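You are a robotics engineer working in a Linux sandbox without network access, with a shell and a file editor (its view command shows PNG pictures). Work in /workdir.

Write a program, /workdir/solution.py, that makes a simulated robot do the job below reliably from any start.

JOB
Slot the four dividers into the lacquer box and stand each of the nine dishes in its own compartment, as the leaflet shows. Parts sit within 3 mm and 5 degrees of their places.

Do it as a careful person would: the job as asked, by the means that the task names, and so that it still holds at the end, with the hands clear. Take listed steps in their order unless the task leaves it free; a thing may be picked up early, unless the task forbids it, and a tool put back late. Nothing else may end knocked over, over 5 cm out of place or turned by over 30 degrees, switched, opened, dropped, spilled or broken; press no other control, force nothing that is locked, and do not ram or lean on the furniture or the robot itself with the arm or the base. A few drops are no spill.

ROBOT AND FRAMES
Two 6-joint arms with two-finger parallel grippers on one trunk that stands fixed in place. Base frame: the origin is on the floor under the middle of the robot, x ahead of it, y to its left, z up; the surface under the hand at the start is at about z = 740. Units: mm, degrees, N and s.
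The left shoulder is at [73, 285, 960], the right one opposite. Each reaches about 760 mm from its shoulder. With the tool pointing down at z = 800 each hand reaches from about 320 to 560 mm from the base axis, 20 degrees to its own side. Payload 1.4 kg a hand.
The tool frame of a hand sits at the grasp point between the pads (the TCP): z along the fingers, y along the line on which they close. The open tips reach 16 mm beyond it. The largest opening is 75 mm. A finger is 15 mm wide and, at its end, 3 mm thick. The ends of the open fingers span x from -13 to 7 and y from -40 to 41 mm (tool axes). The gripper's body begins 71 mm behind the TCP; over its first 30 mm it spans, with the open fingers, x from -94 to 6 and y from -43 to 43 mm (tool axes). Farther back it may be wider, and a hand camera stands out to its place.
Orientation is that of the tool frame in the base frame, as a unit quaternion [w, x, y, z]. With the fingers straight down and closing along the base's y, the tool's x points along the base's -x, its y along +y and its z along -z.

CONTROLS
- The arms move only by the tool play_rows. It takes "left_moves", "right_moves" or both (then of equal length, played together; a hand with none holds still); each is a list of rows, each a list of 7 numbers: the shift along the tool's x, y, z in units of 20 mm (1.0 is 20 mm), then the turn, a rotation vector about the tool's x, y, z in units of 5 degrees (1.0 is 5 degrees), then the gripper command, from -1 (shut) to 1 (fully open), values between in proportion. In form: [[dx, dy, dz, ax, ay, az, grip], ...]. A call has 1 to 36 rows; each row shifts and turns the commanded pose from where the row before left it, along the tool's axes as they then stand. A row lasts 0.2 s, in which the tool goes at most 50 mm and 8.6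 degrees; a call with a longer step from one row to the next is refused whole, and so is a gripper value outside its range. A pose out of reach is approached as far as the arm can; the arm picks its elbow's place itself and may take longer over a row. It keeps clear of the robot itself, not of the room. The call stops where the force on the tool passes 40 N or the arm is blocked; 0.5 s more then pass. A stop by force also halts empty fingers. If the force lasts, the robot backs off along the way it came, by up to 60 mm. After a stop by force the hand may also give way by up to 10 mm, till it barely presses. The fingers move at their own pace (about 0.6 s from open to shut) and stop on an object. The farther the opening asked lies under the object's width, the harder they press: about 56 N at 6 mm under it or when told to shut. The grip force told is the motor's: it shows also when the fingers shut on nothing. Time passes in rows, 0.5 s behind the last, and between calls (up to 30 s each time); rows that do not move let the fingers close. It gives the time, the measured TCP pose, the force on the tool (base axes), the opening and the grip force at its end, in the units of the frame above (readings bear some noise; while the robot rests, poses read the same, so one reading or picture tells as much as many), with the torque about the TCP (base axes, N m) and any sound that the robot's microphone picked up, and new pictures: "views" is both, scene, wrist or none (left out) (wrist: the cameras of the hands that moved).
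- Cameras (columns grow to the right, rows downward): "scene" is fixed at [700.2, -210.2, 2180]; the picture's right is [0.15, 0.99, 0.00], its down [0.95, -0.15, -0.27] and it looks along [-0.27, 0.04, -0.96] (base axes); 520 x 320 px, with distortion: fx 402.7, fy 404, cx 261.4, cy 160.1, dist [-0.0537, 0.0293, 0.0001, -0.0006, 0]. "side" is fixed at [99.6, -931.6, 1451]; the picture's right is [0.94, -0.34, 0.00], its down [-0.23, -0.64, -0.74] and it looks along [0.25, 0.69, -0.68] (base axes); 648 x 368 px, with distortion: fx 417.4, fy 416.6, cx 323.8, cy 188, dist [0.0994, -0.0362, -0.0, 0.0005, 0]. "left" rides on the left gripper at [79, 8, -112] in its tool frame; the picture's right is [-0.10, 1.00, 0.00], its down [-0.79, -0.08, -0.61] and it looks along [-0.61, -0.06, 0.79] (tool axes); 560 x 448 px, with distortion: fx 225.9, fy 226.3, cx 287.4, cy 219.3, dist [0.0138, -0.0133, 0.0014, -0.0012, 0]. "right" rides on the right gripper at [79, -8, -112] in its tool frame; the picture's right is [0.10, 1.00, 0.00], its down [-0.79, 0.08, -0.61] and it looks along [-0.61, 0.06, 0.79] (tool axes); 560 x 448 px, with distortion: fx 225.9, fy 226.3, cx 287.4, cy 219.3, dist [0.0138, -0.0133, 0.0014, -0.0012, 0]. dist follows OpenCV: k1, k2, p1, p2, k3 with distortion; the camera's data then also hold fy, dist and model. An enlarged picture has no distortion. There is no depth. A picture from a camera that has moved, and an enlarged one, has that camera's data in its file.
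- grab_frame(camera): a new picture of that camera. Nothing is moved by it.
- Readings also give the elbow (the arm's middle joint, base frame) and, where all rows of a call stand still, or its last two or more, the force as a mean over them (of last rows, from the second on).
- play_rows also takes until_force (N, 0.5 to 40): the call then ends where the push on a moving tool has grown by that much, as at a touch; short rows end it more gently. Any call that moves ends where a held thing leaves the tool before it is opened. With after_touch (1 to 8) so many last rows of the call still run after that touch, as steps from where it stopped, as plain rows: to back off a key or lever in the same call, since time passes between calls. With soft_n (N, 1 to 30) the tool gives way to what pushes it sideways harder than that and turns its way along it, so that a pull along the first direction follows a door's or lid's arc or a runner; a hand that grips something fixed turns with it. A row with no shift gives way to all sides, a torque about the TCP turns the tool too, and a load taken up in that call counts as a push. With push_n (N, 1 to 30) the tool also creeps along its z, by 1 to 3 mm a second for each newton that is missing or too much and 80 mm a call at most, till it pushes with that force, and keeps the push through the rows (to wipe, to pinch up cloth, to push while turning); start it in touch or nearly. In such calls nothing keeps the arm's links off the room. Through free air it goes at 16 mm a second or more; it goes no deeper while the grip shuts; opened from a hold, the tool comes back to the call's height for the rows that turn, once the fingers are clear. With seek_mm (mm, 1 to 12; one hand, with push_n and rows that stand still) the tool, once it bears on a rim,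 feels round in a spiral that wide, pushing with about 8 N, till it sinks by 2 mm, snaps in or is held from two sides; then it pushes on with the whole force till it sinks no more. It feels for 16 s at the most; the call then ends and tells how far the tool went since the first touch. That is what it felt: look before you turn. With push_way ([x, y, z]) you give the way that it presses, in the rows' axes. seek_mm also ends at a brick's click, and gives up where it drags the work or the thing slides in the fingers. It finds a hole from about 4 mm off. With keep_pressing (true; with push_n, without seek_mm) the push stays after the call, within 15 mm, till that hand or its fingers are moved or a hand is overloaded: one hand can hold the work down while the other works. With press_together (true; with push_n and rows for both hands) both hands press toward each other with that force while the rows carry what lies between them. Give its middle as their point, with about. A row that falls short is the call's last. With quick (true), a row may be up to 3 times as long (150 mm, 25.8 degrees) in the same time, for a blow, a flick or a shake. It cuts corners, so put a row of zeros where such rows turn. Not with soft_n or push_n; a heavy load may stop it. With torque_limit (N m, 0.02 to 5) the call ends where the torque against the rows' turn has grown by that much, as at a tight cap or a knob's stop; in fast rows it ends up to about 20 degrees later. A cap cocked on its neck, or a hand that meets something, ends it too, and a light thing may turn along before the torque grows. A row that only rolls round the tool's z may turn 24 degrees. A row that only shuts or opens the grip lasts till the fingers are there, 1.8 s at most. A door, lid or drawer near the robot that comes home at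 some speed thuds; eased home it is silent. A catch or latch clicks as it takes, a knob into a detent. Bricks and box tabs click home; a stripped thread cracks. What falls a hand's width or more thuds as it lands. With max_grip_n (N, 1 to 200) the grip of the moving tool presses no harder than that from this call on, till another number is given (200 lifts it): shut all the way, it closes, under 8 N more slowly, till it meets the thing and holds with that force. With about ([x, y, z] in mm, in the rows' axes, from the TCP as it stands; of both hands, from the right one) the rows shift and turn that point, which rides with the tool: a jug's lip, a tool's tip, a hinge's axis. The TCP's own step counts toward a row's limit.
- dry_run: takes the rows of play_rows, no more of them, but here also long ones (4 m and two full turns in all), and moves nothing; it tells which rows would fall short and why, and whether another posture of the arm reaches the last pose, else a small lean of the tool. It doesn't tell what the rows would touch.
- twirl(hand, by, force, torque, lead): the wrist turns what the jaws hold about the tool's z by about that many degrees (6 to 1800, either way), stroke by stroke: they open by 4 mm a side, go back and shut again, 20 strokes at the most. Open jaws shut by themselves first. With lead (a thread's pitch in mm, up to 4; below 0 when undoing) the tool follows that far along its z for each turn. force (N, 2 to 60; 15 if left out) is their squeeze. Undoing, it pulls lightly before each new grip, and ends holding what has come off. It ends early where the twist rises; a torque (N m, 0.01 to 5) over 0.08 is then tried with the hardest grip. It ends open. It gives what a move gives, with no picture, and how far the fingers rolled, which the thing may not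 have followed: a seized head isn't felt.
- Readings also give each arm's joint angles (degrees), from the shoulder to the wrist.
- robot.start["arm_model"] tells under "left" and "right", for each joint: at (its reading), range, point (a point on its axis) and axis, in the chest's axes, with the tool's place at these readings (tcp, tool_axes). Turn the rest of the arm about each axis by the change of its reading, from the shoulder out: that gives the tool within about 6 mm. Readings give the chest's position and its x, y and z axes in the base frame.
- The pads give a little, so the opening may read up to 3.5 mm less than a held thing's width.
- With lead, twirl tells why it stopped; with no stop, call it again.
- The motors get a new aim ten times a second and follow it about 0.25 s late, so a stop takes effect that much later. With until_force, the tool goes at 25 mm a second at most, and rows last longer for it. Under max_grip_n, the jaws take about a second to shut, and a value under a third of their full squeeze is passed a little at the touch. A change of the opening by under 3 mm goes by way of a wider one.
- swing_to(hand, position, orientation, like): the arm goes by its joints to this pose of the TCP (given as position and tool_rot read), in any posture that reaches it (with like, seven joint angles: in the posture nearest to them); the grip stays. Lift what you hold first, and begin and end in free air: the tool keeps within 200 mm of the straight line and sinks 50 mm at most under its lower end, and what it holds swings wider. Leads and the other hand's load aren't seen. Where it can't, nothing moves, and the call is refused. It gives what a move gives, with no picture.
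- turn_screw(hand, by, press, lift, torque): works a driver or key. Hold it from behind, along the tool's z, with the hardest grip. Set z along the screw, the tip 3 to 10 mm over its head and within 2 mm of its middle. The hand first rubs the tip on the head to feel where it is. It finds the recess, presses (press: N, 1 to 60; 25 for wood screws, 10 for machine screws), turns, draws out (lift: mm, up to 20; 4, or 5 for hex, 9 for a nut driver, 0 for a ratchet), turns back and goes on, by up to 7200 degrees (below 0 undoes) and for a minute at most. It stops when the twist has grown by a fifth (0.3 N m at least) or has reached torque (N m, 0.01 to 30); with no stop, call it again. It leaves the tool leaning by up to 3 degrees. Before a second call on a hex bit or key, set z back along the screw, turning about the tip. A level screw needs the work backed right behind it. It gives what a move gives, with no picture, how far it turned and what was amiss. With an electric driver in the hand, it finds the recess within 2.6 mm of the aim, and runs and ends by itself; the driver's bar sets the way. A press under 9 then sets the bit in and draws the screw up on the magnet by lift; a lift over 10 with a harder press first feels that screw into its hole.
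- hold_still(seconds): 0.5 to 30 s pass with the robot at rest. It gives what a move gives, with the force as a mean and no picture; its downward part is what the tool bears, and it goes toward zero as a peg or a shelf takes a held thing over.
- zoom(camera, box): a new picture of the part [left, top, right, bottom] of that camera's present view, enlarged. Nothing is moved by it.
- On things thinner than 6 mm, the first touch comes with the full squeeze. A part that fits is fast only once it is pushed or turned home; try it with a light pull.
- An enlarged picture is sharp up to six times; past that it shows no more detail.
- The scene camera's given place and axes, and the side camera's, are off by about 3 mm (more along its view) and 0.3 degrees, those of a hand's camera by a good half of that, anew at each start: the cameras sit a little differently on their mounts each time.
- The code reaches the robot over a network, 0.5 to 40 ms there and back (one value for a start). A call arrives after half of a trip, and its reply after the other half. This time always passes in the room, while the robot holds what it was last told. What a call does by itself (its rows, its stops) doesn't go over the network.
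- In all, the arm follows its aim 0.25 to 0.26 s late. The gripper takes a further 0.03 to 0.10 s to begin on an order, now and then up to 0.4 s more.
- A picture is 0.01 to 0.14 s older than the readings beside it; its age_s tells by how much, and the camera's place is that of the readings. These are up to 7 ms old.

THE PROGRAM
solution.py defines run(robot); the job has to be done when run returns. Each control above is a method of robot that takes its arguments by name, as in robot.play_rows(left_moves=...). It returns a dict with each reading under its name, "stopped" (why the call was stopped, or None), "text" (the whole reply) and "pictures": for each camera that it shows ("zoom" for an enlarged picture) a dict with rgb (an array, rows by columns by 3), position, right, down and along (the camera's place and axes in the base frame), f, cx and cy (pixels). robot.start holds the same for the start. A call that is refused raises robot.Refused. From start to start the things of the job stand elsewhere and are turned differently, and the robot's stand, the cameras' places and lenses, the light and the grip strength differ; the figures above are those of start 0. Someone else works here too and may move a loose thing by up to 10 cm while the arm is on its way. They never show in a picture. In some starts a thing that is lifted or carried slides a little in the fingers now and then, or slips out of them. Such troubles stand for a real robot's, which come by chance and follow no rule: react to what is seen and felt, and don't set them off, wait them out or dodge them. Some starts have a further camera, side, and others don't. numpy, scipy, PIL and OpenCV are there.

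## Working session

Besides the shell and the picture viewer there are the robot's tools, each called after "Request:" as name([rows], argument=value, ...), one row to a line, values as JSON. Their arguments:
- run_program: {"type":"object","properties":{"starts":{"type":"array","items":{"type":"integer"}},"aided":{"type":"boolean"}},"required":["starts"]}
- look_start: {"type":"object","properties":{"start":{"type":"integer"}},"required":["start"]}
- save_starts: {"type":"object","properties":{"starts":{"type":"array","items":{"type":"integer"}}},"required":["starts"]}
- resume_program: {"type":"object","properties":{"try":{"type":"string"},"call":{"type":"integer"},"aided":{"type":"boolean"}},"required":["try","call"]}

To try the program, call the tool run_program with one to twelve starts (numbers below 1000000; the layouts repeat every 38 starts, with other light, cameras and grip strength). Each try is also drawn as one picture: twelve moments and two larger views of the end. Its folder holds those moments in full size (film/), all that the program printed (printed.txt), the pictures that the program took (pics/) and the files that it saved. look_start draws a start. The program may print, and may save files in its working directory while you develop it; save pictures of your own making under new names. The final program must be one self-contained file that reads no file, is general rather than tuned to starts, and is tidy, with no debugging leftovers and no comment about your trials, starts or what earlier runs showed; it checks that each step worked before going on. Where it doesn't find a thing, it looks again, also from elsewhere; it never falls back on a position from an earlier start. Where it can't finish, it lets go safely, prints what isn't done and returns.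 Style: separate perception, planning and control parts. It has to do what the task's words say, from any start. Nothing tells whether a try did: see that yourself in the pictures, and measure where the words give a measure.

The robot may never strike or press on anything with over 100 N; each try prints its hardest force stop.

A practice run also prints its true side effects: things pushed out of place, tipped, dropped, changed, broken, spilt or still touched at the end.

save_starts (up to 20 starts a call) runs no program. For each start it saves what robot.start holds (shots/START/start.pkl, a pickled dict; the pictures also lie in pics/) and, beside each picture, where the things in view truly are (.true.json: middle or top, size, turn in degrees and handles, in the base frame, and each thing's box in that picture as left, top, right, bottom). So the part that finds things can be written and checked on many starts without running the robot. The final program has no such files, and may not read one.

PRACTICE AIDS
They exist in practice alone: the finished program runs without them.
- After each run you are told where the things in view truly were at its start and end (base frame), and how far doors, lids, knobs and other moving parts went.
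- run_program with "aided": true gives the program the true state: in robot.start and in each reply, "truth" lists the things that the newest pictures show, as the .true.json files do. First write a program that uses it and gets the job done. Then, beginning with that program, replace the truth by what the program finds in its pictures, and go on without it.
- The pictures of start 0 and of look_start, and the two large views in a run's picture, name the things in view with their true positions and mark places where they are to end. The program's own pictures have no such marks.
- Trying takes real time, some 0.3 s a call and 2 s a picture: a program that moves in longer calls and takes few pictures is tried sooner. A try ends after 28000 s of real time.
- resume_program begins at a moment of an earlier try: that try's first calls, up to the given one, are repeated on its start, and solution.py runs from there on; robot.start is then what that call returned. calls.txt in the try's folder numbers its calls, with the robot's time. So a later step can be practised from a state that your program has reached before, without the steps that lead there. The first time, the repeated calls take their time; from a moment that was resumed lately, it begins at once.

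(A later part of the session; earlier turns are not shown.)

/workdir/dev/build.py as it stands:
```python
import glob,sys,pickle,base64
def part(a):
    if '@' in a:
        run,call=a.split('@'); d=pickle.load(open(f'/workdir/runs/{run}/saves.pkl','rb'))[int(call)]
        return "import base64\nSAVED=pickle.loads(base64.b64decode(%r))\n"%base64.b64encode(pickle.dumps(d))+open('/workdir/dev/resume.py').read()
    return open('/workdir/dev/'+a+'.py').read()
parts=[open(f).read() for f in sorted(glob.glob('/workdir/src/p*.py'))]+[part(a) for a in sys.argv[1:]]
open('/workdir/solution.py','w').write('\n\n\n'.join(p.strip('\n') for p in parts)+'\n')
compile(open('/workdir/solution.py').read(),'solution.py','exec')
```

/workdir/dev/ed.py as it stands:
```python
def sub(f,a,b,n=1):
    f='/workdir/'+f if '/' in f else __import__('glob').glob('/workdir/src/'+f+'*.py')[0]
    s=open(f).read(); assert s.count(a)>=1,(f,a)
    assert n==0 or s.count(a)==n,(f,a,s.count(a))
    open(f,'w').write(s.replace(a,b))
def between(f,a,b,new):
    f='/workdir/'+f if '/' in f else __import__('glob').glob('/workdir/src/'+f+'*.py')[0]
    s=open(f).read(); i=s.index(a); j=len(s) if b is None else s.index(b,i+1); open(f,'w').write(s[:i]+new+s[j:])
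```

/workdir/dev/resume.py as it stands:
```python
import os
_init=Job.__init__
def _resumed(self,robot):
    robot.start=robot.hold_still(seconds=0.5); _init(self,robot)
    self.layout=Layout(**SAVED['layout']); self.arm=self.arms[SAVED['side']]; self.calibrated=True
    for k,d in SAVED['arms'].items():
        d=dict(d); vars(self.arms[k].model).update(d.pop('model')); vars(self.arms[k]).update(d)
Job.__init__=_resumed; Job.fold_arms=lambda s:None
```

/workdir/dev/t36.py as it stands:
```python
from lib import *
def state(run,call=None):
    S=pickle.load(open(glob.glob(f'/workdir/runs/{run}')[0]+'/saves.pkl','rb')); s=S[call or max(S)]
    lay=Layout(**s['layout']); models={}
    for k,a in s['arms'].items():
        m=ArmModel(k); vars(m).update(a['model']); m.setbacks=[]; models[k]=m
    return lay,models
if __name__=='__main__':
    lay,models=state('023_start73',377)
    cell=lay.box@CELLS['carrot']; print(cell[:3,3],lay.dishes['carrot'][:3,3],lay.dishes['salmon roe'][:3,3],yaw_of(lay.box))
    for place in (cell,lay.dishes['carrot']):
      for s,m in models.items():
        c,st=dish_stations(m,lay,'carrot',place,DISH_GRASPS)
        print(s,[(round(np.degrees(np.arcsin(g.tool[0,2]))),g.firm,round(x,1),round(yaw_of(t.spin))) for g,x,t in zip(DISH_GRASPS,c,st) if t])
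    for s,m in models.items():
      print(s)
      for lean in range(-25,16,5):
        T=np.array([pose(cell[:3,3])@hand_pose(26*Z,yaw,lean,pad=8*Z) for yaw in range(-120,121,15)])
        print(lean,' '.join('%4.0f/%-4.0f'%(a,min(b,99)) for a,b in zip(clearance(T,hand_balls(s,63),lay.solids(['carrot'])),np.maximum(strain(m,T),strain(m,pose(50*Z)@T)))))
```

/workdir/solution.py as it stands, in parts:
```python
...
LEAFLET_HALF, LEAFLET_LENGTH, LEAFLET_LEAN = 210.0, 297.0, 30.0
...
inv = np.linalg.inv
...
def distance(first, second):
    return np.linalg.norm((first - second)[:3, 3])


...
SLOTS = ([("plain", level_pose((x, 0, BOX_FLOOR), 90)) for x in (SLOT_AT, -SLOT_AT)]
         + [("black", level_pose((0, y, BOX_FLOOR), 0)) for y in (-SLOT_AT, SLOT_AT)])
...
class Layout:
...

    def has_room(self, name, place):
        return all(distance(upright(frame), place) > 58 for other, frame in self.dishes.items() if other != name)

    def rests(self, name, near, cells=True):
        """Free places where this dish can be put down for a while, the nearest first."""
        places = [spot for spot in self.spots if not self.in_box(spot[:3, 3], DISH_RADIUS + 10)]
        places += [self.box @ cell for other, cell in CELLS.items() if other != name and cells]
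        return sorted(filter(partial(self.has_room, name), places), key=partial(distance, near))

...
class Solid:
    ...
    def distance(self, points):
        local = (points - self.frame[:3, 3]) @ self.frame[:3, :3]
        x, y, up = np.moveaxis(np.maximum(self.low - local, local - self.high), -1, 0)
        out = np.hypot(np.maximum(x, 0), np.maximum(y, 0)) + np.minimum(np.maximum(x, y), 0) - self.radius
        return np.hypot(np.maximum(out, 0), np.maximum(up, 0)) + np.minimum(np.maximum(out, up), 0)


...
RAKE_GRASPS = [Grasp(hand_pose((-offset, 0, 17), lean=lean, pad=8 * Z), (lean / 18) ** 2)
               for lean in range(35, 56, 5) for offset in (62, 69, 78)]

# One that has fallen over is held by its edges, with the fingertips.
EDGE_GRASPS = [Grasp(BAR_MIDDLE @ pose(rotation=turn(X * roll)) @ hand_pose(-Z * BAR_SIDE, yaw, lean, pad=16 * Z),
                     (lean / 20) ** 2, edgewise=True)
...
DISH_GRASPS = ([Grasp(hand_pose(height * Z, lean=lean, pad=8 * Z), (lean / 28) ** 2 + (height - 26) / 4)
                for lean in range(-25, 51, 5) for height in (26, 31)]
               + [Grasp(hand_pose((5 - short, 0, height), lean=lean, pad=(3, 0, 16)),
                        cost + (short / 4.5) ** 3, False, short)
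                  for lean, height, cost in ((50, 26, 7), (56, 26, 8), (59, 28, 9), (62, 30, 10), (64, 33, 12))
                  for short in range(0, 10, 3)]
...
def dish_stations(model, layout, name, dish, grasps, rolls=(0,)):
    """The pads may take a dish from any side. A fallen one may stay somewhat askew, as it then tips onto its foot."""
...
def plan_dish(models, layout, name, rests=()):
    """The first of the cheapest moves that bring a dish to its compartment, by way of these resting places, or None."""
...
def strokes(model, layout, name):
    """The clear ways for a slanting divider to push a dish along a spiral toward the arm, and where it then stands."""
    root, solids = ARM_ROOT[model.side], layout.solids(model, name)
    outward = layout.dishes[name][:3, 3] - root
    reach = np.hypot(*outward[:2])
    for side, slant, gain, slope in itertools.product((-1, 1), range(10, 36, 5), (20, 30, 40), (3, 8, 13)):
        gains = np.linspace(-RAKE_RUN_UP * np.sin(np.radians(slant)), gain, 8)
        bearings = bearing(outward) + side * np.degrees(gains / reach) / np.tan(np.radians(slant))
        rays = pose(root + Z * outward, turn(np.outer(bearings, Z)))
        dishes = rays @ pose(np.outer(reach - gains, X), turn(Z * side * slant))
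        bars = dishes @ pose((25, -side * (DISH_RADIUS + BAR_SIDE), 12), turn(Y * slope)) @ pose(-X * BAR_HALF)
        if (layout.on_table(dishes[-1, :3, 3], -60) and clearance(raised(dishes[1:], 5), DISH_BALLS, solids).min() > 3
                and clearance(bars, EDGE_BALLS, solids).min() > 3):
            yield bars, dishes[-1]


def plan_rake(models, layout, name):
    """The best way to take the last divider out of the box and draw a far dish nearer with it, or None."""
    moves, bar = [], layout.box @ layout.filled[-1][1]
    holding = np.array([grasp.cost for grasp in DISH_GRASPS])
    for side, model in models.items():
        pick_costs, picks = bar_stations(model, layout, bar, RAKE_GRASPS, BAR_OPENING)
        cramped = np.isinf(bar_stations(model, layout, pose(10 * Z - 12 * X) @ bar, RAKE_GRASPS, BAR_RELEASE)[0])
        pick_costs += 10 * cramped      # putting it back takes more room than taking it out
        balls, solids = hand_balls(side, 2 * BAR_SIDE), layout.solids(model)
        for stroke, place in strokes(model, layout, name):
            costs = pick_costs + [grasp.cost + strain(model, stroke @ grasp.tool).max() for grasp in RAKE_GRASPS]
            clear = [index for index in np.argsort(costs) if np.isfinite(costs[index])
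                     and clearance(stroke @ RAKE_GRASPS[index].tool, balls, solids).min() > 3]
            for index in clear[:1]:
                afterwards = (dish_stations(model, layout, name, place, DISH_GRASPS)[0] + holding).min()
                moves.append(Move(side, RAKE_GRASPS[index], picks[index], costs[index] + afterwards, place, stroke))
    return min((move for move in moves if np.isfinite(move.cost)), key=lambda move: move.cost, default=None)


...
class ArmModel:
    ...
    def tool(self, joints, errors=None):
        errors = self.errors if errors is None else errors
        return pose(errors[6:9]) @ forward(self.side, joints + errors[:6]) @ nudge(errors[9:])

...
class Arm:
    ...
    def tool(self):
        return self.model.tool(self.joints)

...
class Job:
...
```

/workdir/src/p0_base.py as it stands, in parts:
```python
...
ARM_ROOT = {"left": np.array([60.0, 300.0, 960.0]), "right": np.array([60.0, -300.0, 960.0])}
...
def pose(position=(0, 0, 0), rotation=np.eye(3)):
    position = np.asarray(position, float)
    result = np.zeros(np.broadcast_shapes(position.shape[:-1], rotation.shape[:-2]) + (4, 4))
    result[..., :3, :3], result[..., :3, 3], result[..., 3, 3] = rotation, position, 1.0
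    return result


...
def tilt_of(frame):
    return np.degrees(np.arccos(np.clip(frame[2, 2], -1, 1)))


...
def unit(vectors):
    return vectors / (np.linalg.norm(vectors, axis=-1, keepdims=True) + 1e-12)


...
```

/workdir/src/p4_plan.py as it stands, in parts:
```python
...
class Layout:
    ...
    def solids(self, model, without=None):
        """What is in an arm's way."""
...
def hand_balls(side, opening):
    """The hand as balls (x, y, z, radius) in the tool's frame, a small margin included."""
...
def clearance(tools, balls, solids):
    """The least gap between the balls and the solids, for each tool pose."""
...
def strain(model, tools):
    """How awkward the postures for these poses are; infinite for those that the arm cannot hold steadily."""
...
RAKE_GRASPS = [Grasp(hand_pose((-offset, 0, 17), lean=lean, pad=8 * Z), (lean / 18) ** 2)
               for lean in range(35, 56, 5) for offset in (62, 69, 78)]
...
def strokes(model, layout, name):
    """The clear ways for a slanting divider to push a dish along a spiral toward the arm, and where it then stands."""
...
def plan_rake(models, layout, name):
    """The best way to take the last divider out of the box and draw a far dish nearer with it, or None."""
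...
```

View /tmp/m237.png

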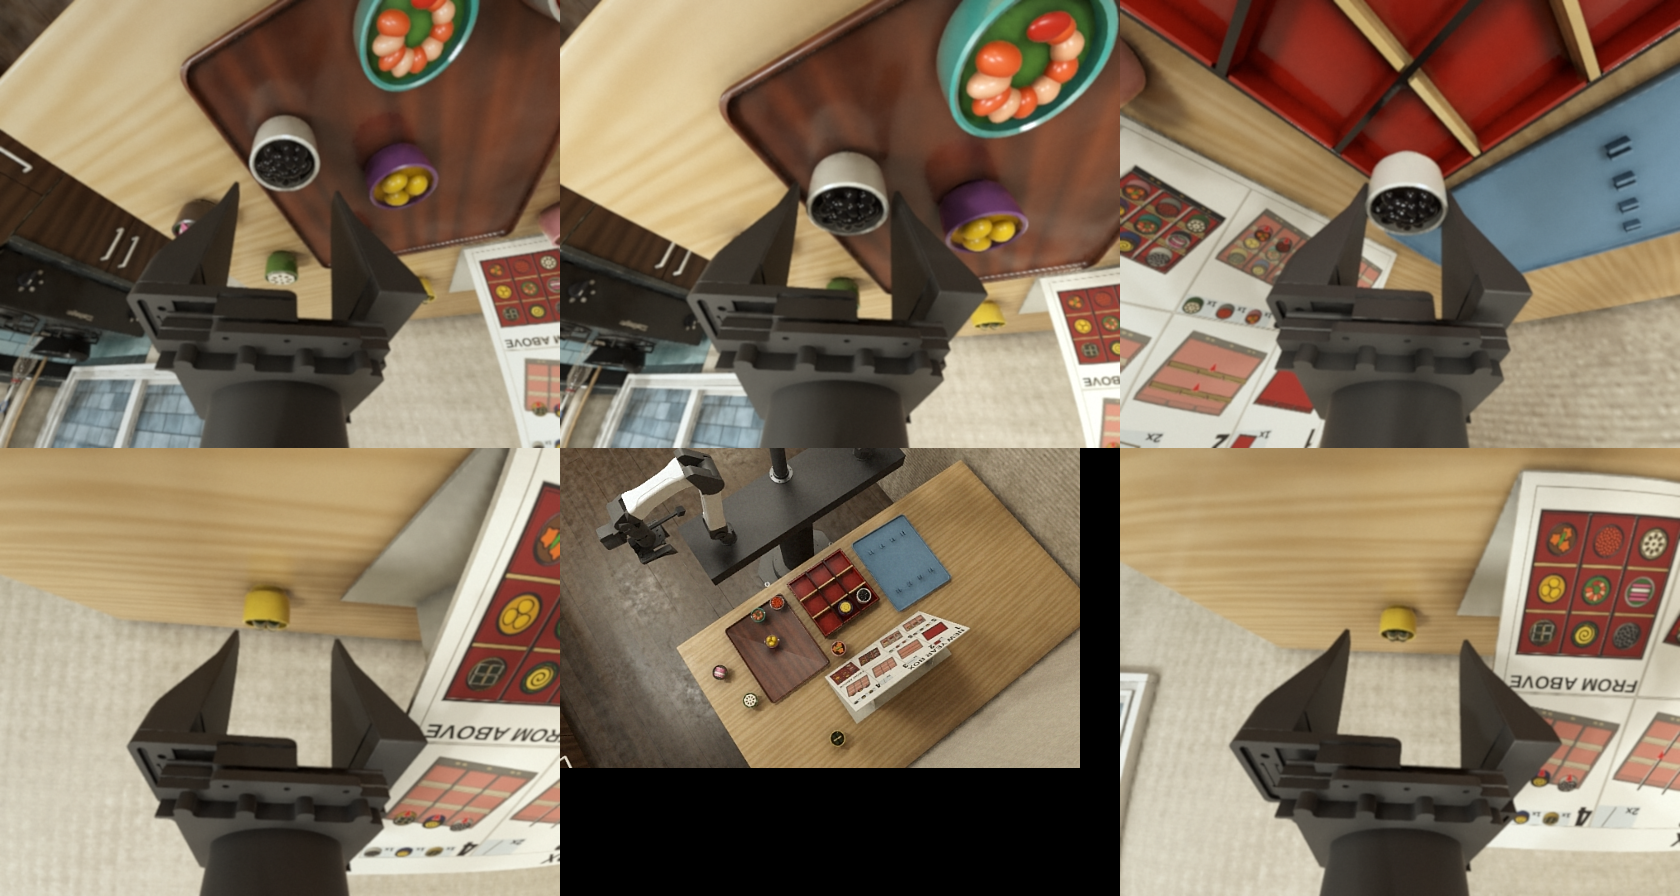

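```bash
cd /workdir/dev; cat raketest.py; ls -t t1*.py | head -4; cat t126.py; cat t125.py | head -40
```

```text
_init=Job.__init__
def _i(self,*a):
    _init(self,*a); self.reached_for=set(CELLS)
Job.__init__=_i
_next=Job.next_step
def _n(self):
    L=self.layout
    if self.fetched:
        n=self.fetched[0]; L.placed=set(CELLS)-{n}
        if len(L.filled)==4 and not self.unsure and n in L.dishes and np.hypot(*(L.dishes[n][:3,3]-ARM_ROOT['right'])[:2])<660: raise RuntimeError('test over')
    return _next(self)
Job.next_step=_n
t126.py
t125.py
t124.py
t123.py
from t36 import *
import re
for f in sorted(glob.glob('/workdir/runs/0[4-5]*/printed.txt')):
    t=open(f).read(); run=f.split('/')[3]
    for m in list(re.finditer(r'RAKE_DISH (.*) c(\d+)',t))[:1]:
        try: lay,models=state(run,int(m[2]))
        except Exception as e: print(run,e); continue
        mv=plan_rake(models,lay,m[1]); M=models[mv.side]; bar=lay.box@lay.filled[-1][1]
        tool=bar@mv.pick.spin@entry_pose(20,-4,0,3,0)@mv.grasp.tool
        read=forward(mv.side,M.joints(tool)); B=hand_balls(mv.side,5)
        print(run,'body' if 'robot\'s body' in t[m.end():] else '',lay.box[:2,3].round(),mv.side,round(np.degrees(np.arcsin(mv.grasp.tool[0,2]))),apply(mv.grasp.tool,8*Z)[0].round(),round(mv.cost,1),'level',clearance((bar@mv.pick.spin@mv.grasp.tool)[None],B,[Solid(M.base,*ARM_PLATE,9)]),'read',clearance(read[None],B,[Solid(np.eye(4),*ARM_PLATE,9)]))
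from lib import *
import inspect
src=open('/workdir/src/p3_survey.py').read()
a=src.index('def fit_stray_dish'); b=src.index('def find_strips')
exec(src[a:b].replace("    if fit.count < 40","    print('  raw',fit.share,fit.count,round(overlap(fit.pose),2),round(contrast,2),apply(fit.pose,centre),tilt_of(fit.pose))\n    if fit.count < 40").replace("    return fit.pose if 10","    print('  end',fit.share,apply(fit.pose,centre))\n    return fit.pose if 10"))
L=runlog('059_start197')
for i,p in ((66,(792,-362.6,768)),(67,(792,-362.6,768)),(137,(758.9,-281.2,768)),(138,(758.9,-281.2,768)),(232,(768,-328,772.7))):
    v=unpack(L[i])
    v.hidden=v.covered(gripper_solids(L[i]['tool'],L[i]['width']+1),2)
    print(i); fit_stray_dish(v,'egg roll',np.array(p,float),742)
```

```bash
cd /workdir/dev; cat t36.py; grep -n "kelp" ../runs/059_start199/printed.txt | head -5 | cut -c1-200; cat > t127.py <<'E'
from t36 import *
import re
run='059_start199'
t=open(f'/workdir/runs/{run}/printed.txt').read()
m=re.search(r'FETCH_DISH kelp roll c(\d+)',t)
lay,models=state(run,int(m[1])); M=models['right']; print(lay.leaflet[:3,3],lay.table,M.least_elbow, lay.dishes['kelp roll'][:3,3])
for r in (740,750,760,770,787,800,815,830):
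    lay.dishes['kelp roll']=pose(np.r_[ARM_ROOT['right'][:2]+r*unit(np.array([783.,-83,0]))[:2],742])
    S=list(strokes(M,lay,'kelp roll')); ok=0
    for stroke,place in S:
        c=[g.cost+strain(M,stroke@g.tool).max() for g in RAKE_GRASPS]
        cl=[i for i in np.argsort(c) if np.isfinite(c[i]) and clearance(stroke@RAKE_GRASPS[i].tool,hand_balls('right',5),lay.solids(M)).min()>3]
        ok+=bool(cl)
        if cl and r in (787,815): print('   ',place[:2,3].round(),round(np.hypot(*(place[:2,3]-ARM_ROOT['right'][:2]))),round(tilt_of(stroke[0])),cl[:3],round(c[cl[0]],1))
    mv=plan_rake(models,lay,'kelp roll')
    print(r,len(S),ok,mv and (mv.cost,mv.stopover[:2,3]))
E
python3 t127.py
```

```text
from lib import *
def state(run,call=None):
    S=pickle.load(open(glob.glob(f'/workdir/runs/{run}')[0]+'/saves.pkl','rb')); s=S[call or max(S)]
    lay=Layout(**s['layout']); models={}
    for k,a in s['arms'].items():
        m=ArmModel(k); vars(m).update(a['model']); m.setbacks=[]; models[k]=m
    return lay,models
if __name__=='__main__':
    lay,models=state('023_start73',377)
    cell=lay.box@CELLS['carrot']; print(cell[:3,3],lay.dishes['carrot'][:3,3],lay.dishes['salmon roe'][:3,3],yaw_of(lay.box))
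    for place in (cell,lay.dishes['carrot']):
      for s,m in models.items():
        c,st=dish_stations(m,lay,'carrot',place,DISH_GRASPS)
        print(s,[(round(np.degrees(np.arcsin(g.tool[0,2]))),g.firm,round(x,1),round(yaw_of(t.spin))) for g,x,t in zip(DISH_GRASPS,c,st) if t])
    for s,m in models.items():
      print(s)
      for lean in range(-25,16,5):
        T=np.array([pose(cell[:3,3])@hand_pose(26*Z,yaw,lean,pad=8*Z) for yaw in range(-120,121,15)])
        print(lean,' '.join('%4.0f/%-4.0f'%(a,min(b,99)) for a,b in zip(clearance(T,hand_balls(s,63),lay.solids(['carrot'])),np.maximum(strain(m,T),strain(m,pose(50*Z)@T)))))
270:FETCH_DISH kelp roll c235
278:DELIVER_DISH kelp roll c244
286: STOOD kelp roll [ 176.36 -188.82   -4.96] 2.0 
288:FETCH_DISH kelp roll c252
295:DELIVER_DISH kelp roll c259
[652.85 -82.52 740.  ] [[ 258. -720.]
 [ 978.  618.]] 29.89873231240427 [ 752.93 -358.35  742.  ]
740 45 36 (np.float64(45.818418785429685), array([ 778.38, -348.21]))
750 45 33 None
760 45 27 None
770 46 25 None
    [ 826. -270.] 767 3 [np.int64(8), np.int64(5), np.int64(7)] 6.6
    [ 826. -270.] 767 8 [np.int64(11), np.int64(10), np.int64(8)] 8.2
    [ 826. -270.] 767 13 [np.int64(14), np.int64(13), np.int64(12)] 10.3
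    [ 827. -308.] 767 3 [np.int64(8), np.int64(11), np.int64(10)] 7.6
    [ 827. -308.] 767 8 [np.int64(11), np.int64(14), np.int64(13)] 9.6
    [ 827. -308.] 767 13 [np.int64(14)] 12.4
    [ 816. -272.] 757 3 [np.int64(8), np.int64(11), np.int64(10)] 7.6
    [ 816. -272.] 757 8 [np.int64(11), np.int64(14), np.int64(13)] 9.6
    [ 816. -272.] 757 13 [np.int64(14)] 12.4
    [ 804. -237.] 747 3 [np.int64(8), np.int64(11), np.int64(10)] 7.6
    [ 804. -237.] 747 8 [np.int64(11), np.int64(14), np.int64(13)] 9.6
    [ 804. -237.] 747 13 [np.int64(14)] 12.4
    [ 827. -327.] 767 3 [np.int64(11), np.int64(14), np.int64(10)] 9.2
    [ 827. -327.] 767 8 [np.int64(14), np.int64(13), np.int64(12)] 11.3
    [ 817. -301.] 757 3 [np.int64(11), np.int64(14), np.int64(10)] 9.2
    [ 817. -301.] 757 8 [np.int64(14), np.int64(13), np.int64(12)] 11.3
    [ 807. -275.] 747 3 [np.int64(11), np.int64(14), np.int64(10)] 9.2
    [ 807. -275.] 747 8 [np.int64(14), np.int64(13), np.int64(12)] 11.3
787 48 18 None
800 49 15 None
    [ 855. -273.] 795 3 [np.int64(11), np.int64(10), np.int64(14)] 8.6
    [ 855. -273.] 795 8 [np.int64(14), np.int64(13), np.int64(12)] 10.6
    [ 855. -311.] 795 3 [np.int64(14), np.int64(11), np.int64(13)] 10.2
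    [ 855. -311.] 795 8 [np.int64(14)] 13.4
    [ 845. -275.] 785 3 [np.int64(14), np.int64(11), np.int64(13)] 10.2
    [ 845. -275.] 785 8 [np.int64(14)] 13.4
    [ 833. -240.] 775 3 [np.int64(14), np.int64(11), np.int64(13)] 10.2
    [ 833. -240.] 775 8 [np.int64(14)] 13.4
815 52 8 None
830 70 5 None
```

```bash
cd /workdir; cp solution.py dev/solution_0700.py; cd dev; python3 t126.py > /tmp/before.txt 2>&1; cat > /tmp/e.py <<'E'
from ed import *
sub('p4','''    for side, slant, gain, slope in itertools.product((-1, 1), range(10, 36, 5), (20, 30, 40), (3, 8, 13)):
''','''    for side, (slant, gain), slope in itertools.product((-1, 1), RAKE_STROKES, (3, 8, 13)):
''')
sub('p4','''               for lean in range(35, 56, 5) for offset in (62, 69, 78)]
''','''               for lean in range(35, 56, 5) for offset in (62, 69, 78)]
# By what angle it may then slant, and how much nearer the stroke brings the dish.
RAKE_STROKES = [(2, 4), (5, 10), *itertools.product(range(10, 36, 5), (20, 30, 40))]
''')
sub('p4','''                afterwards = (dish_stations(model, layout, name, place, DISH_GRASPS)[0] + holding).min()
''','''                afterwards = (dish_stations(model, layout, name, place, DISH_GRASPS)[0] + holding).min()
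                if np.isinf(afterwards) and layout.beside_leaflet(place):     # it will take a further stroke
                    afterwards = distance(place, pose(ARM_ROOT[side]))
''')
sub('p4','''    def has_room(self, name, place):
''','''    def beside_leaflet(self, place):
        """Whether a divider has room between the leaflet's edge and a dish at this place."""
        return self.leaflet is None or abs((inv(self.leaflet) @ place)[1, 3]) > LEAFLET_HALF + 70

    def has_room(self, name, place):
''')
E
PYTHONPATH=. python3 /tmp/e.py; python3 t126.py > /tmp/after.txt 2>&1; diff /tmp/before.txt /tmp/after.txt && wc -l /tmp/after.txt; cat > t128.py <<'E'
from t36 import *
import re
run='059_start199'
t=open(f'/workdir/runs/{run}/printed.txt').read()
m=re.search(r'FETCH_DISH kelp roll c(\d+)',t)
lay,models=state(run,int(m[1])); M=models['right']
for xy in ((843,-383),(830,-480),(800,-560),(860,-370),(825,-340)):
    lay.dishes['kelp roll']=pose((*xy,742)); print(xy)
    for k in range(7):
        t0=time.time()
        if plan_dish(models,lay,'kelp roll',lay.rests('kelp roll',lay.dishes['kelp roll'])[:8]): print('   pinch'); break
        mv=plan_rake(models,lay,'kelp roll')
        if not mv: print('   none'); break
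        print('  ',mv.stopover[:2,3].round(),round(np.hypot(*(mv.stopover[:2,3]-ARM_ROOT['right'][:2]))),round(mv.cost,1),round(np.degrees(np.arcsin(mv.grasp.tool[0,2]))),round(time.time()-t0,1))
        lay.dishes['kelp roll']=mv.stopover
E
python3 t128.py
```

```text
19 /tmp/after.txt
(843, -383)
   [ 819. -495.] 783 822.2 45 3.1
   [ 799. -382.] 743 38.0 55 2.8
   pinch
(830, -480)
   [ 746. -605.] 751 791.8 45 2.4
   [ 766. -382.] 711 21.3 50 2.1
   pinch
(800, -560)
   [ 796. -409.] 744 51.0 55 2.0
   pinch
(860, -370)
   none
(825, -340)
   none
```

```bash
cd /workdir; python3 dev/build.py trace
```

```text
(no output)
```

Request:
run_program(starts=[237])

```text
start 237: the program ran to its end; ended at 789 s after 428 calls; force stops 0; side effects: none; picture: runs/063_start237/film.png
truly, at the start (base frame, mm): lacquer box middle [420.0, -95.0, 755.0], turned -90.0 degrees; plain divider middle [468.0, 215.0, 755.0], turned -3.0 degrees; black divider middle [471.0, 264.0, 755.0], turned -3.0 degrees; plain divider middle [463.0, 115.0, 755.0], turned -3.0 degrees; black divider middle [466.0, 165.0, 755.0], turned -3.0 degrees; black bean dish middle [384.0, -456.0, 764.0], turned -151.0 degrees; egg roll dish middle [554.0, -432.0, 764.0], turned -46.0 degrees; kelp roll dish middle [755.0, -364.0, 760.0], turned 178.0 degrees; fish cake dish middle [432.0, -586.0, 760.0], turned 39.0 degrees; prawn dish middle [339.0, -366.0, 764.0], turned -129.0 degrees; chestnut dish middle [445.0, -378.0, 764.0], turned 74.0 degrees; lotus root dish middle [572.0, -551.0, 760.0], turned 117.0 degrees; salmon roe dish middle [340.0, -286.0, 764.0], turned -106.0 degrees; carrot dish middle [602.0, -203.0, 760.0], turned 9.0 degrees; serving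 tray middle [465.0, -375.0, 746.0], turned -90.0 degrees; divider tray middle [467.0, 190.0, 746.0], turned -93.0 degrees
truly, at the end (base frame, mm): lacquer box middle [420.0, -95.0, 755.0], turned -90.0 degrees; plain divider middle [459.0, -95.0, 758.0], turned -90.0 degrees; black divider middle [420.0, -135.0, 758.0], turned 0.0 degrees; plain divider middle [380.0, -95.0, 758.0], turned -90.0 degrees; black divider middle [420.0, -55.0, 758.0], turned 0.0 degrees; black bean dish middle [498.0, -14.0, 767.0], turned -82.0 degrees; egg roll dish middle [500.0, -95.0, 767.0], turned 14.0 degrees; kelp roll dish middle [500.0, -174.0, 767.0], turned -139.0 degrees; fish cake dish middle [421.0, -16.0, 767.0], turned 129.0 degrees; prawn dish middle [420.0, -94.0, 767.0], turned -47.0 degrees; chestnut dish middle [419.0, -174.0, 767.0], turned 54.0 degrees; lotus root dish middle [342.0, -16.0, 767.0], turned -164.0 degrees; salmon roe dish middle [342.0, -95.0, 767.0], turned -56.0 degrees; carrot dish middle [340.0, -174.0, 767.0], turned 40.0 degrees
```

```bash
cd /workdir; cat dev/build.py; cat > dev/barsin.py <<'E'
_init9=Job.__init__
def _i9(self,*a):
    _init9(self,*a); self.layout.filled=list(SLOTS); self.layout.placed={'black bean','egg roll'}
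Job.__init__=_i9
E
python3 dev/build.py trace barsin; tail -5 solution.py
```

```text
import glob,sys,pickle,base64
def part(a):
    if '@' in a:
        run,call=a.split('@'); d=pickle.load(open(f'/workdir/runs/{run}/saves.pkl','rb'))[int(call)]
        return "import base64\nSAVED=pickle.loads(base64.b64decode(%r))\n"%base64.b64encode(pickle.dumps(d))+open('/workdir/dev/resume.py').read()
    return open('/workdir/dev/'+a+'.py').read()
parts=[open(f).read() for f in sorted(glob.glob('/workdir/src/p*.py'))]+[part(a) for a in sys.argv[1:]]
open('/workdir/solution.py','w').write('\n\n\n'.join(p.strip('\n') for p in parts)+'\n')
compile(open('/workdir/solution.py').read(),'solution.py','exec')

_init9=Job.__init__
def _i9(self,*a):
    _init9(self,*a); self.layout.filled=list(SLOTS); self.layout.placed={'black bean','egg roll'}
Job.__init__=_i9
```

Request:
resume_program(try="062_start237", call=232)

```text
start 237: the program ran to its end; ended at 1744 s after 670 calls; force stops 0; side effects: none; picture: runs/064_start237/film.png
truly, at the start (base frame, mm): lacquer box middle [420.0, -95.0, 755.0], turned -90.0 degrees; plain divider middle [468.0, 215.0, 755.0], turned -3.0 degrees; black divider middle [471.0, 264.0, 755.0], turned -3.0 degrees; plain divider middle [463.0, 115.0, 755.0], turned -3.0 degrees; black divider middle [466.0, 165.0, 755.0], turned -3.0 degrees; black bean dish middle [384.0, -456.0, 764.0], turned -151.0 degrees; egg roll dish middle [554.0, -432.0, 764.0], turned -46.0 degrees; kelp roll dish middle [755.0, -364.0, 760.0], turned 178.0 degrees; fish cake dish middle [432.0, -586.0, 760.0], turned 39.0 degrees; prawn dish middle [339.0, -366.0, 764.0], turned -129.0 degrees; chestnut dish middle [445.0, -378.0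, 764.0], turned 74.0 degrees; lotus root dish middle [572.0, -551.0, 760.0], turned 117.0 degrees; salmon roe dish middle [340.0, -286.0, 764.0], turned -106.0 degrees; carrot dish middle [602.0, -203.0, 760.0], turned 9.0 degrees; serving tray middle [465.0, -375.0, 746.0], turned -90.0 degrees; divider tray middle [467.0, 190.0, 746.0], turned -93.0 degrees
truly, at the end (base frame, mm): lacquer box middle [420.0, -96.0, 755.0], turned -90.0 degrees; plain divider middle [459.0, -96.0, 758.0], turned -90.0 degrees; black divider middle [420.0, -136.0, 758.0], turned 0.0 degrees; plain divider middle [381.0, -97.0, 758.0], turned -90.0 degrees; black divider middle [420.0, -57.0, 758.0], turned 0.0 degrees; black bean dish middle [500.0, -16.0, 767.0], turned -79.0 degrees; egg roll dish middle [498.0, -97.0, 767.0], turned 14.0 degrees; kelp roll dish middle [826.0, -485.0, 760.0], turned 174.0 degrees; fish cake dish middle [420.0, -18.0, 767.0], turned 129.0 degrees; prawn dish middle [420.0, -97.0, 767.0], turned -49.0 degrees; chestnut dish middle [420.0, -174.0, 767.0], turned 54.0 degrees; lotus root dish middle [340.0, -19.0, 767.0], turned -163.0 degrees; salmon roe dish middle [341.0, -97.0, 767.0], turned -56.0 degrees; carrot dish middle [341.0, -177.0, 767.0], turned 40.0 degrees; divider tray middle [467.0, 190.0, 746.0], turned -93.0 degrees
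```

```bash
cd /workdir; grep -n "^[A-Z]\|Setback" runs/064_start237/printed.txt | cut -c1-130 | head -90
```

```text
1:SURVEY #0 c15 box [420.03 -91.78] -0.0 bars 0 + 4 dishes 9 placed 2 leaflet True |egg [-0.8 -2. ] |blac[1.  0.1]
20:SURVEY #17 c62 box [420.03 -91.78] -0.0 bars 0 + 4 dishes 9 placed 2 leaflet True |egg [-0.8 -2. ] |blac[1.  0.1]
21:CAL right 8 [ 0.74  0.19  0.24  1.19 -2.03  2.91  6.    5.25  0.44 -0.17  0.06 -0.67 -0.06  0.02 -0.05]
22:CAL left 8 [-0.08  0.84  0.29  2.99  0.42 -0.67 13.78  5.    0.76  0.16 -0.12 -0.47  0.15  0.15  0.02]
26:RAKE_DISH kelp roll c62
40:TROUBLE c70 the hand's camera does not show the box where it was [349. -51. 770.] 26.1
41:Setback: the hand's camera does not show the box where it was
42:SURVEY #20 c84 box [420.03 -91.83] 0.0 bars 1 + 3 dishes 9 placed 2 leaflet True |egg [-0.8 -1.9] |blac[1.  0.1]
43:INSPECT_BAR black c84
52:RAKE_DISH kelp roll c87
66:TROUBLE c93 the hand's camera does not show the box where it was [350. -51. 769.] 26.9
67:Setback: the hand's camera does not show the box where it was
68:SURVEY #24 c107 box [420.03 -91.84] 0.0 bars 2 + 3 dishes 9 placed 2 leaflet True |egg [-0.8 -1.9] |blac[1.  0.1]
69:INSPECT_BAR black c107
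78:RAKE_DISH kelp roll c110
102:DELIVER_BAR black c130
146:INSPECT_BAR black c158
152:SEARCH_DISH kelp roll c160
153:EXAMINE kelp roll c172
158:RAKE_DISH kelp roll c174
171:TROUBLE c179 the hand's camera does not show the box where it was [351. -53. 768.] 25.4
172:Setback: the hand's camera does not show the box where it was
173:SURVEY #43 c193 box [420.03 -92.46] 0.2 bars 3 + 3 dishes 9 placed 2 leaflet True |egg [-0.8 -1.8] |blac[1.1 0.2]
174:INSPECT_BAR black c193
180:SEARCH_DISH kelp roll c196
181:EXAMINE kelp roll c208
186:RAKE_DISH kelp roll c210
200:TROUBLE c216 the hand's camera does not show the box where it was [351. -53. 770.] 25.7
201:Setback: the hand's camera does not show the box where it was
202:SURVEY #49 c230 box [420.02 -92.46] 0.2 bars 4 + 3 dishes 9 placed 2 leaflet True |egg [-0.8 -1.8] |blac[1.1 0.2]
203:INSPECT_BAR black c230
209:SEARCH_DISH kelp roll c233
210:EXAMINE kelp roll c245
215:RAKE_DISH kelp roll c247
230:TROUBLE c254 the hand's camera does not show the box where it was [350. -54. 769.] 25.7
231:Setback: the hand's camera does not show the box where it was
232:SURVEY #55 c268 box [420.03 -92.47] 0.2 bars 5 + 3 dishes 9 placed 2 leaflet True |egg [-0.8 -1.8] |blac[1.1 0.2]
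233:INSPECT_BAR black c268
239:SEARCH_DISH kelp roll c271
240:EXAMINE kelp roll c283
245:RAKE_DISH kelp roll c285
261:TROUBLE c295 the right arm has no clear way [338. -55. 836.] 4.3
262:Setback: the right arm has no clear way
263:SURVEY #62 c309 box [420.02 -92.47] 0.2 bars 5 + 3 dishes 9 placed 2 leaflet True |egg [-0.8 -1.8] |blac[1.1 0.2]
264:DELIVER_BAR black c309
297:INSPECT_BAR black c328
303:SEARCH_DISH kelp roll c330
304:EXAMINE kelp roll c342
309:RAKE_DISH kelp roll c344
329:TROUBLE c356 the right arm has no clear way [340. -60. 837.] 4.3
330:Setback: the right arm has no clear way
331:SURVEY #76 c370 box [420.25 -93.34] 0.3 bars 5 + 3 dishes 9 placed 2 leaflet True |egg [-1.  -1.7] |blac[0.8 0.3]
332:DELIVER_BAR black c370
364:INSPECT_BAR black c388
370:SEARCH_DISH kelp roll c390
371:EXAMINE kelp roll c402
374:FETCH_DISH fish cake c404
392:DELIVER_DISH fish cake c414
409:FETCH_DISH prawn c425
416:DELIVER_DISH prawn c432
432:FETCH_DISH chestnut c442
439:DELIVER_DISH chestnut c449
457:FETCH_DISH lotus root c459
464:DELIVER_DISH lotus root c466
508:FETCH_DISH salmon roe c477
515:DELIVER_DISH salmon roe c484
535:FETCH_DISH carrot c494
544:DELIVER_DISH carrot c503
563:TROUBLE c514 no dish is to be seen within reach [ 339. -176.  835.] 61.2
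564:Setback: no dish is to be seen within reach
565:SURVEY #124 c528 box [420.08 -93.21] 0.4 bars 5 + 4 dishes 9 placed 8 leaflet True |lotu[-0.7 -1.3] |ches[-0.9  0.8] |salm[-0.
566:SEARCH_DISH kelp roll c528
567:EXAMINE kelp roll c538
572:TROUBLE c540 no dish is to be seen within reach [ 668. -442.  851.] 74.9
573:Setback: no dish is to be seen within reach
574:SURVEY #127 c553 box [420.08 -93.2 ] 0.4 bars 5 + 4 dishes 9 placed 8 leaflet True |lotu[-0.7 -1.3] |ches[-0.9  0.8] |salm[-0.
575:SEARCH_DISH kelp roll c553
576:EXAMINE kelp roll c563
581:TROUBLE c565 no dish is to be seen within reach [ 668. -444.  850.] 74.9
582:Setback: no dish is to be seen within reach
583:SURVEY #130 c578 box [420.08 -93.21] 0.4 bars 5 + 4 dishes 9 placed 8 leaflet True |lotu[-0.8 -1.3] |ches[-0.9  0.8] |salm[-0.
584:SEARCH_DISH kelp roll c578
585:EXAMINE kelp roll c588
590:TROUBLE c590 no dish is to be seen within reach [ 609. -429.  850.] 74.9
591:Setback: no dish is to be seen within reach
592:SURVEY #133 c603 box [420.08 -93.21] 0.4 bars 5 + 4 dishes 9 placed 8 leaflet True |lotu[-0.7 -1.3] |salm[-0.6 -0.3] |ches[-0.
593:SEARCH_DISH kelp roll c603
594:EXAMINE kelp roll c613
599:TROUBLE c615 no dish is to be seen within reach [ 610. -429.  851.] 74.9
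600:Setback: no dish is to be seen within reach
```

View /workdir/runs/064_start237/film.png

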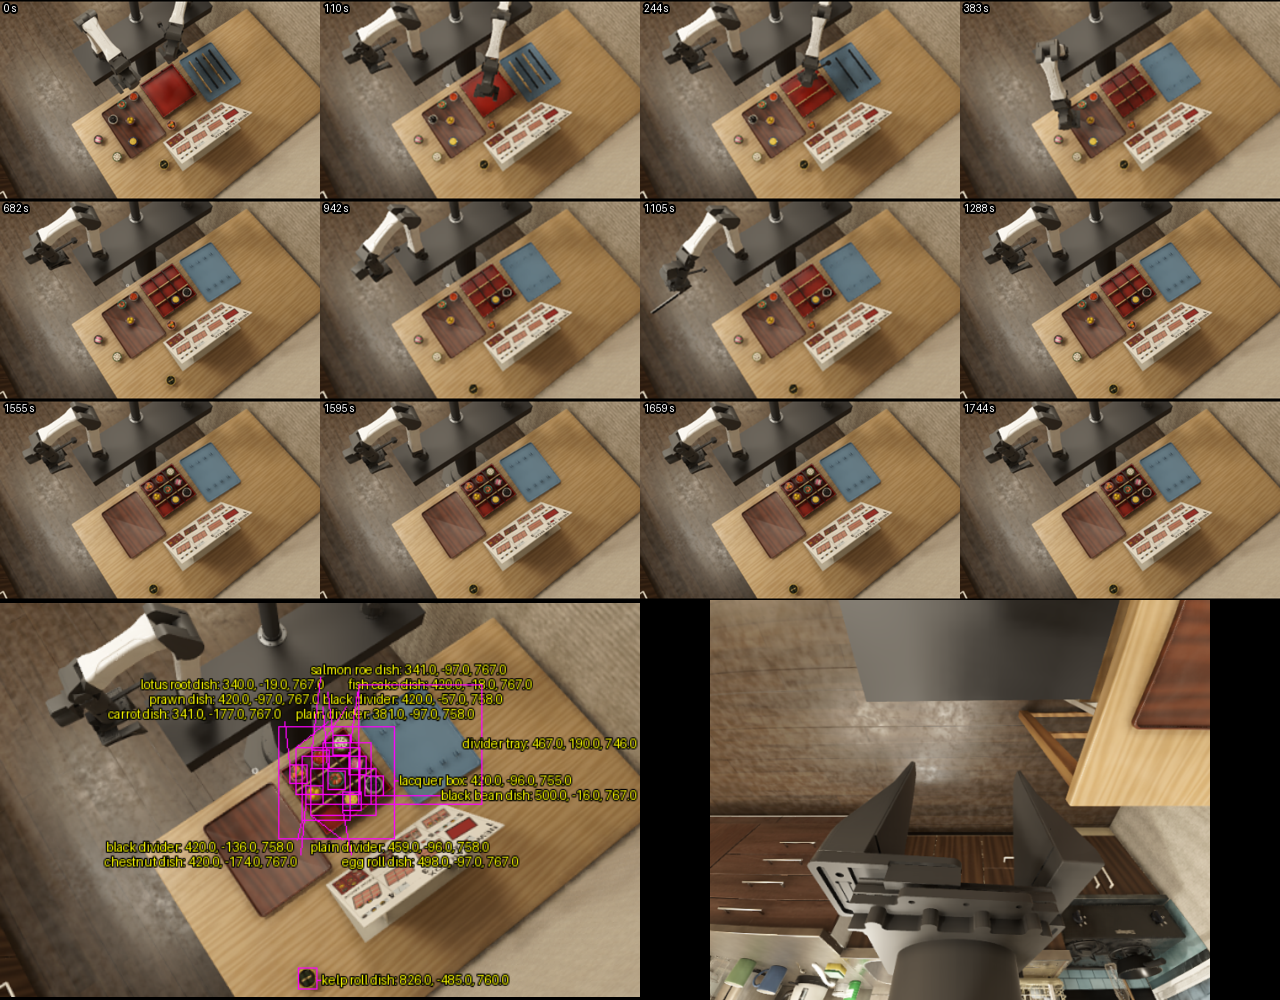

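```bash
cd /workdir; sed -n 26,40p runs/064_start237/printed.txt | cut -c1-170; sed -n 78,101p runs/064_start237/printed.txt | cut -c1-170; sed -n 158,171p runs/064_start237/printed.txt | cut -c1-170; cat dev/show.py; grep -n "def fit_box" -A28 src/p2_shapes.py; grep -n "def align" -A16 src/p5_arm.py
```

```text
RAKE_DISH kelp roll c62
   #18 c66 box 0.71/473 [-0.14  0.49 -1.83 -0.32  0.05  0.34]
   #18 c66 box 0.71/474 [-0.18  0.53 -1.65 -0.25  0.02  0.35]
   #18 c66 box 0.71/473 [4.04 0.85 0.38 0.09 0.37 0.52]
      step [ 0.08  7.22  1.89 -9.7   0.61 -0.02] miss [-1.31 -0.71 -2.74 -0.1   0.42  0.27] F [ 0.  2. -1.]
      step [ 0.11  5.85 -0.02 -5.82 -0.51 -0.09] miss [-0.63 -0.62 -2.43 -0.26  0.11  0.01] F [-1.  0. -0.]
      step [ 0.21 -0.57 -0.    0.51 -0.08 -0.09] miss [-1.24  0.51  0.08 -0.17  0.02  0.12] F [ 0. -1.  1.]
   #19 c70 box 0.44/333 [ 0.58  0.    0.4  -0.03  0.02  0.04]
   #19 c70 box 0.44/333 [ 0.57  0.    0.4  -0.03  0.02  0.04]
   #19 c70 box 0.44/333 [ 3.16  0.01  2.19  0.    0.23 -0.01]
   #19 c70 box 0.44/333 [ 0.25  0.    0.17 -0.17  0.34  0.24]
   #19 c70 box 0.44/332 [ 0.15 -0.    0.1   0.2   0.26 -0.29]
   #19 c70 box 0.14/328 [ 2.08  0.01  1.46 -0.08 -0.38  0.12]
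   #19 c70 box 0.45/321 [ 0.72 -0.    0.49  0.12  0.86 -0.17]
TROUBLE c70 the hand's camera does not show the box where it was [349. -51. 770.] 26.1
RAKE_DISH kelp roll c110
   #26 c112 box 0.77/511 [-0.25  0.35 -0.53  0.02 -0.03  0.37]
   #26 c112 box 0.77/511 [-0.25  0.32 -0.52 -0.01 -0.03  0.35]
   #26 c112 box 0.77/511 [3.94 0.72 1.68 0.45 0.3  0.56]
      step [ 0.14  7.    1.99 -8.71 -0.01 -0.29] miss [-0.48 -1.04 -2.67 -0.29  0.23  0.03] F [ 0.  2. -1.]
      step [-0.04  5.01  0.01 -4.7  -0.18 -0.11] miss [ 0.94 -0.33 -1.49 -0.56  0.29 -0.18] F [-0.  1.  0.]
   #27 c115 box 0.67/319 [-1.34 -4.47  2.41 -0.47 -0.02 -0.15]
   #27 c115 box 0.61/329 [ 0.3   0.07 -0.31 -0.18  0.15  0.08]
   #27 c115 box 0.68/319 [ 1.42 -4.34  3.94 -0.3   0.18 -0.12]
   #27 c115 box 0.66/325 [ 0.69 -2.01 -1.48 -0.78  0.65 -0.03]
      step [-0.99 -0.81  1.91 -2.99  1.01  1.81] miss [ 0.4  -0.15  0.41 -0.05 -0.17  0.2 ] F [ 0. -0.  1.]
   #28 c117 box 0.75/324 [ 0.35  0.43  0.09 -0.29 -0.15 -0.21]
   #28 c117 box 0.74/326 [ 0.35  0.48  0.07 -0.17 -0.12 -0.1 ]
   #28 c117 box 0.75/323 [ 3.09  0.55  1.65 -0.07  0.05 -0.14]
   grip 0 -> 4.3
      step [-0.15 -3.03 -0.01  2.7   0.12  0.1 ] miss [ 0.45 -0.56 -0.48  0.26 -0.14 -0.02] F [-0. -1.  0.]
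   #29 c120 box 0.75/398 [ 1.4   2.25 -3.26  0.26  0.23  0.16]
   #29 c120 box 0.73/392 [-0.5  -0.81  0.68  0.   -0.13 -0.04]
   #29 c120 box 0.74/398 [ 4.13  2.38 -1.7   0.48  0.44  0.25]
      step [-0.   -8.8  -2.28 11.71 -0.22  0.09] miss [ 0.62 -0.94  0.69 -0.09  0.05  0.23] F [ 0. -0. -1.]
   #30 c125 dish 0.83/163 [ 2.26 -0.21  2.16 -0.36  1.02 -0.01]
      step [-0.18  5.26  4.28 -8.91 -0.1  -0.21] miss [-2.39 -2.62 -7.65  0.05  0.91 -0.2 ] F [ 1. -0. -1.]
      step [ 1.27 -0.01  0.18 -0.12 -0.71 -0.57] miss [ 2.91  1.74  0.71 -0.11  0.13  0.09] F [1. 0. 0.]
      step [-0.12 -5.08 -4.58 10.01 -0.08  0.  ] miss [3.69 0.17 1.06 0.07 0.48 0.15] F [-0.  0.  0.]
RAKE_DISH kelp roll c174
   #41 c176 box 0.70/470 [ 0.02  0.07 -1.76 -0.33  0.11  0.23]
   #41 c176 box 0.70/469 [ 0.    0.19 -1.6  -0.24  0.08  0.24]
   #41 c176 box 0.70/470 [4.21 0.43 0.45 0.08 0.44 0.42]
      step [ 0.2   7.69  2.   -9.2  -0.02 -0.5 ] miss [-0.45 -0.84 -1.8  -0.21  0.23 -0.21] F [ 0.  1. -1.]
      step [-0.11  5.64 -0.07 -5.58  0.    0.61] miss [ 0.63 -0.98 -1.25 -0.7   0.23  0.03] F [-0.  0. -1.]
   #42 c179 box 0.46/358 [-0.54  0.12 -0.4  -0.09 -0.78  0.06]
   #42 c179 box 0.18/357 [-0.61 -0.01 -0.44 -0.05 -0.65  0.09]
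   #42 c179 box 0.45/358 [ 2.    0.04  1.44 -0.02 -0.57  0.03]
   #42 c179 box 0.19/360 [-0.8  -0.02 -0.57 -0.22 -0.56  0.33]
   #42 c179 box 0.20/357 [-0.87 -0.01 -0.63  0.16 -0.64 -0.21]
   #42 c179 box 0.46/351 [ 0.86  0.02  0.62 -0.07 -0.91  0.1 ]
   #42 c179 box 0.46/340 [-0.43 -0.02 -0.32  0.07  0.07 -0.12]
TROUBLE c179 the hand's camera does not show the box where it was [351. -53. 768.] 25.4
# show.py run idx,idx,... [scale] [x0,y0,x1,y1] [nomarks]
from lib import *
L=runlog(sys.argv[1]); sc=float(sys.argv[3]) if len(sys.argv)>3 else 1
b=[int(int(x)*sc) for x in (sys.argv[4] if len(sys.argv)>4 else '0,0,560,330').split(',')]
ims=[]
for i in map(int,sys.argv[2].split(',')):
    im=np.ascontiguousarray(shown(L[i],sc,len(sys.argv)<6)[b[1]:b[3],b[0]:b[2]]); cv2.putText(im,str(i),(3,15),0,.5,(255,255,255)); ims.append(im)
cv2.imwrite('/workdir/dev/a.png',mont(ims,max(1,min(len(ims),1700//ims[0].shape[1]))))
34:def fit_box(view, filled, guess, doubt, tool, hidden, share):
35-    """Fit the box in a hand's view. The rim's parallel edges allow false fits, so a poor one has to recur to count."""
36-    outline, doubt = partial(box_outline, filled=filled), np.repeat([doubt, doubt / 3], 3)
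37-    fits, chance = [], np.random.default_rng(0)
38-    for scatter, width in ((0, 1), (0, 0.35), (0.6, 1), (0.75, 1), (0.85, 1), (0.95, 1), (1, 1)):
39-        pivot = tool @ nudge(chance.normal(size=6) * scatter * doubt)
40-        fits.append(fit_shape(view, outline, pivot @ inv(tool) @ guess, width * doubt, pivot, hidden))
41-        best = [fit for fit in fits if all(fit.share > other.share - 0.02 for other in fits)]
42-        if best[0].holds(share if len(best) > 2 else 0.85):
43-            break
44-    return best[0]
45-
46-
47-def bar_outline(eye, kind, ground=None):
48-    """A divider's silhouette against the tray, the box or anything else, and the edges of its top face.
49-
50-    Black lacquer mirrors the ground where it is seen at a grazing angle, and is as dark as its top where it is not.
51-    """
52-    contrast = BAR_CONTRAST.get((kind, ground), ANY_CHANGE)
53-    half, middle = np.array([BAR_HALF, BAR_SIDE + BAR_BLOOM[kind], BAR_TOP / 2]), BAR_MIDDLE[:3, 3]
54-    edges = []
55-    for first, second in itertools.combinations((X, -X, Y, -Y, -Z, Z), 2):
56-        along = np.cross(first, second)
57-        seen = [(eye - middle) @ face > half @ np.abs(face) for face in (first, second)]
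58-        crease = all(seen) and second[2] > 0
59-        if along.any() and (seen[0] != seen[1] or crease):
60-            centre, reach = middle + half * (first + second), (half - 0.8) * along
61-            line = edge_line(centre - reach, centre + reach, -first if seen[1] else -second,
62-                             ANY_CHANGE if crease else contrast, np.abs(along) @ (2.5, 0.4, 1.5))
173:    def align(self, sight, focus, slack, looks=3):
174-        """Settle on the goal that sight() gives from a new picture, until a picture shows the focus there."""
175-        for _ in range(looks):
176-            goal = sight()
177-            if np.all(np.abs(self.miss(goal, focus)) <= slack):
178-                break
179-            self.settle(goal, focus, 0.75 * np.array(slack), tries=4)
180-        return goal
181-
182-    def grip(self, opening, **limit):
183-        self.opening = opening
184-        self._play([row for _ in range(3) for row in self._rows_to(self._order(self.joints))], **limit)
185-
186-    def look(self):
187-        """A picture from the hand's camera, placed by the arm's model, with the gripper blanked out."""
188-        view = View(self.robot.grab_frame(camera=self.side)["pictures"][self.side])
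189-        if self.mount is None:
```

```bash
cd /workdir/dev; python3 show.py 064_start237 18,19,27,28,42,29 1; cd ..; grep -c "box where it was" $(grep -l RAKE_DISH runs/0[45]*/printed.txt) | tr '\n' ' ' | sed 's/runs\///g; s/\/printed.txt//g'
```

```text
042_start72:0 043_start120:0 043_start34:0 043_start50:0 043_start62:4 043_start66:0 043_start72:0 044_start110:0 044_start120:0 044_start34:0 044_start66:0 044_start72:0 044_start82:0 045_start148:0 045_start158:0 050_start186:0 051_start186:0 051_start196:6 059_start197:0 
```

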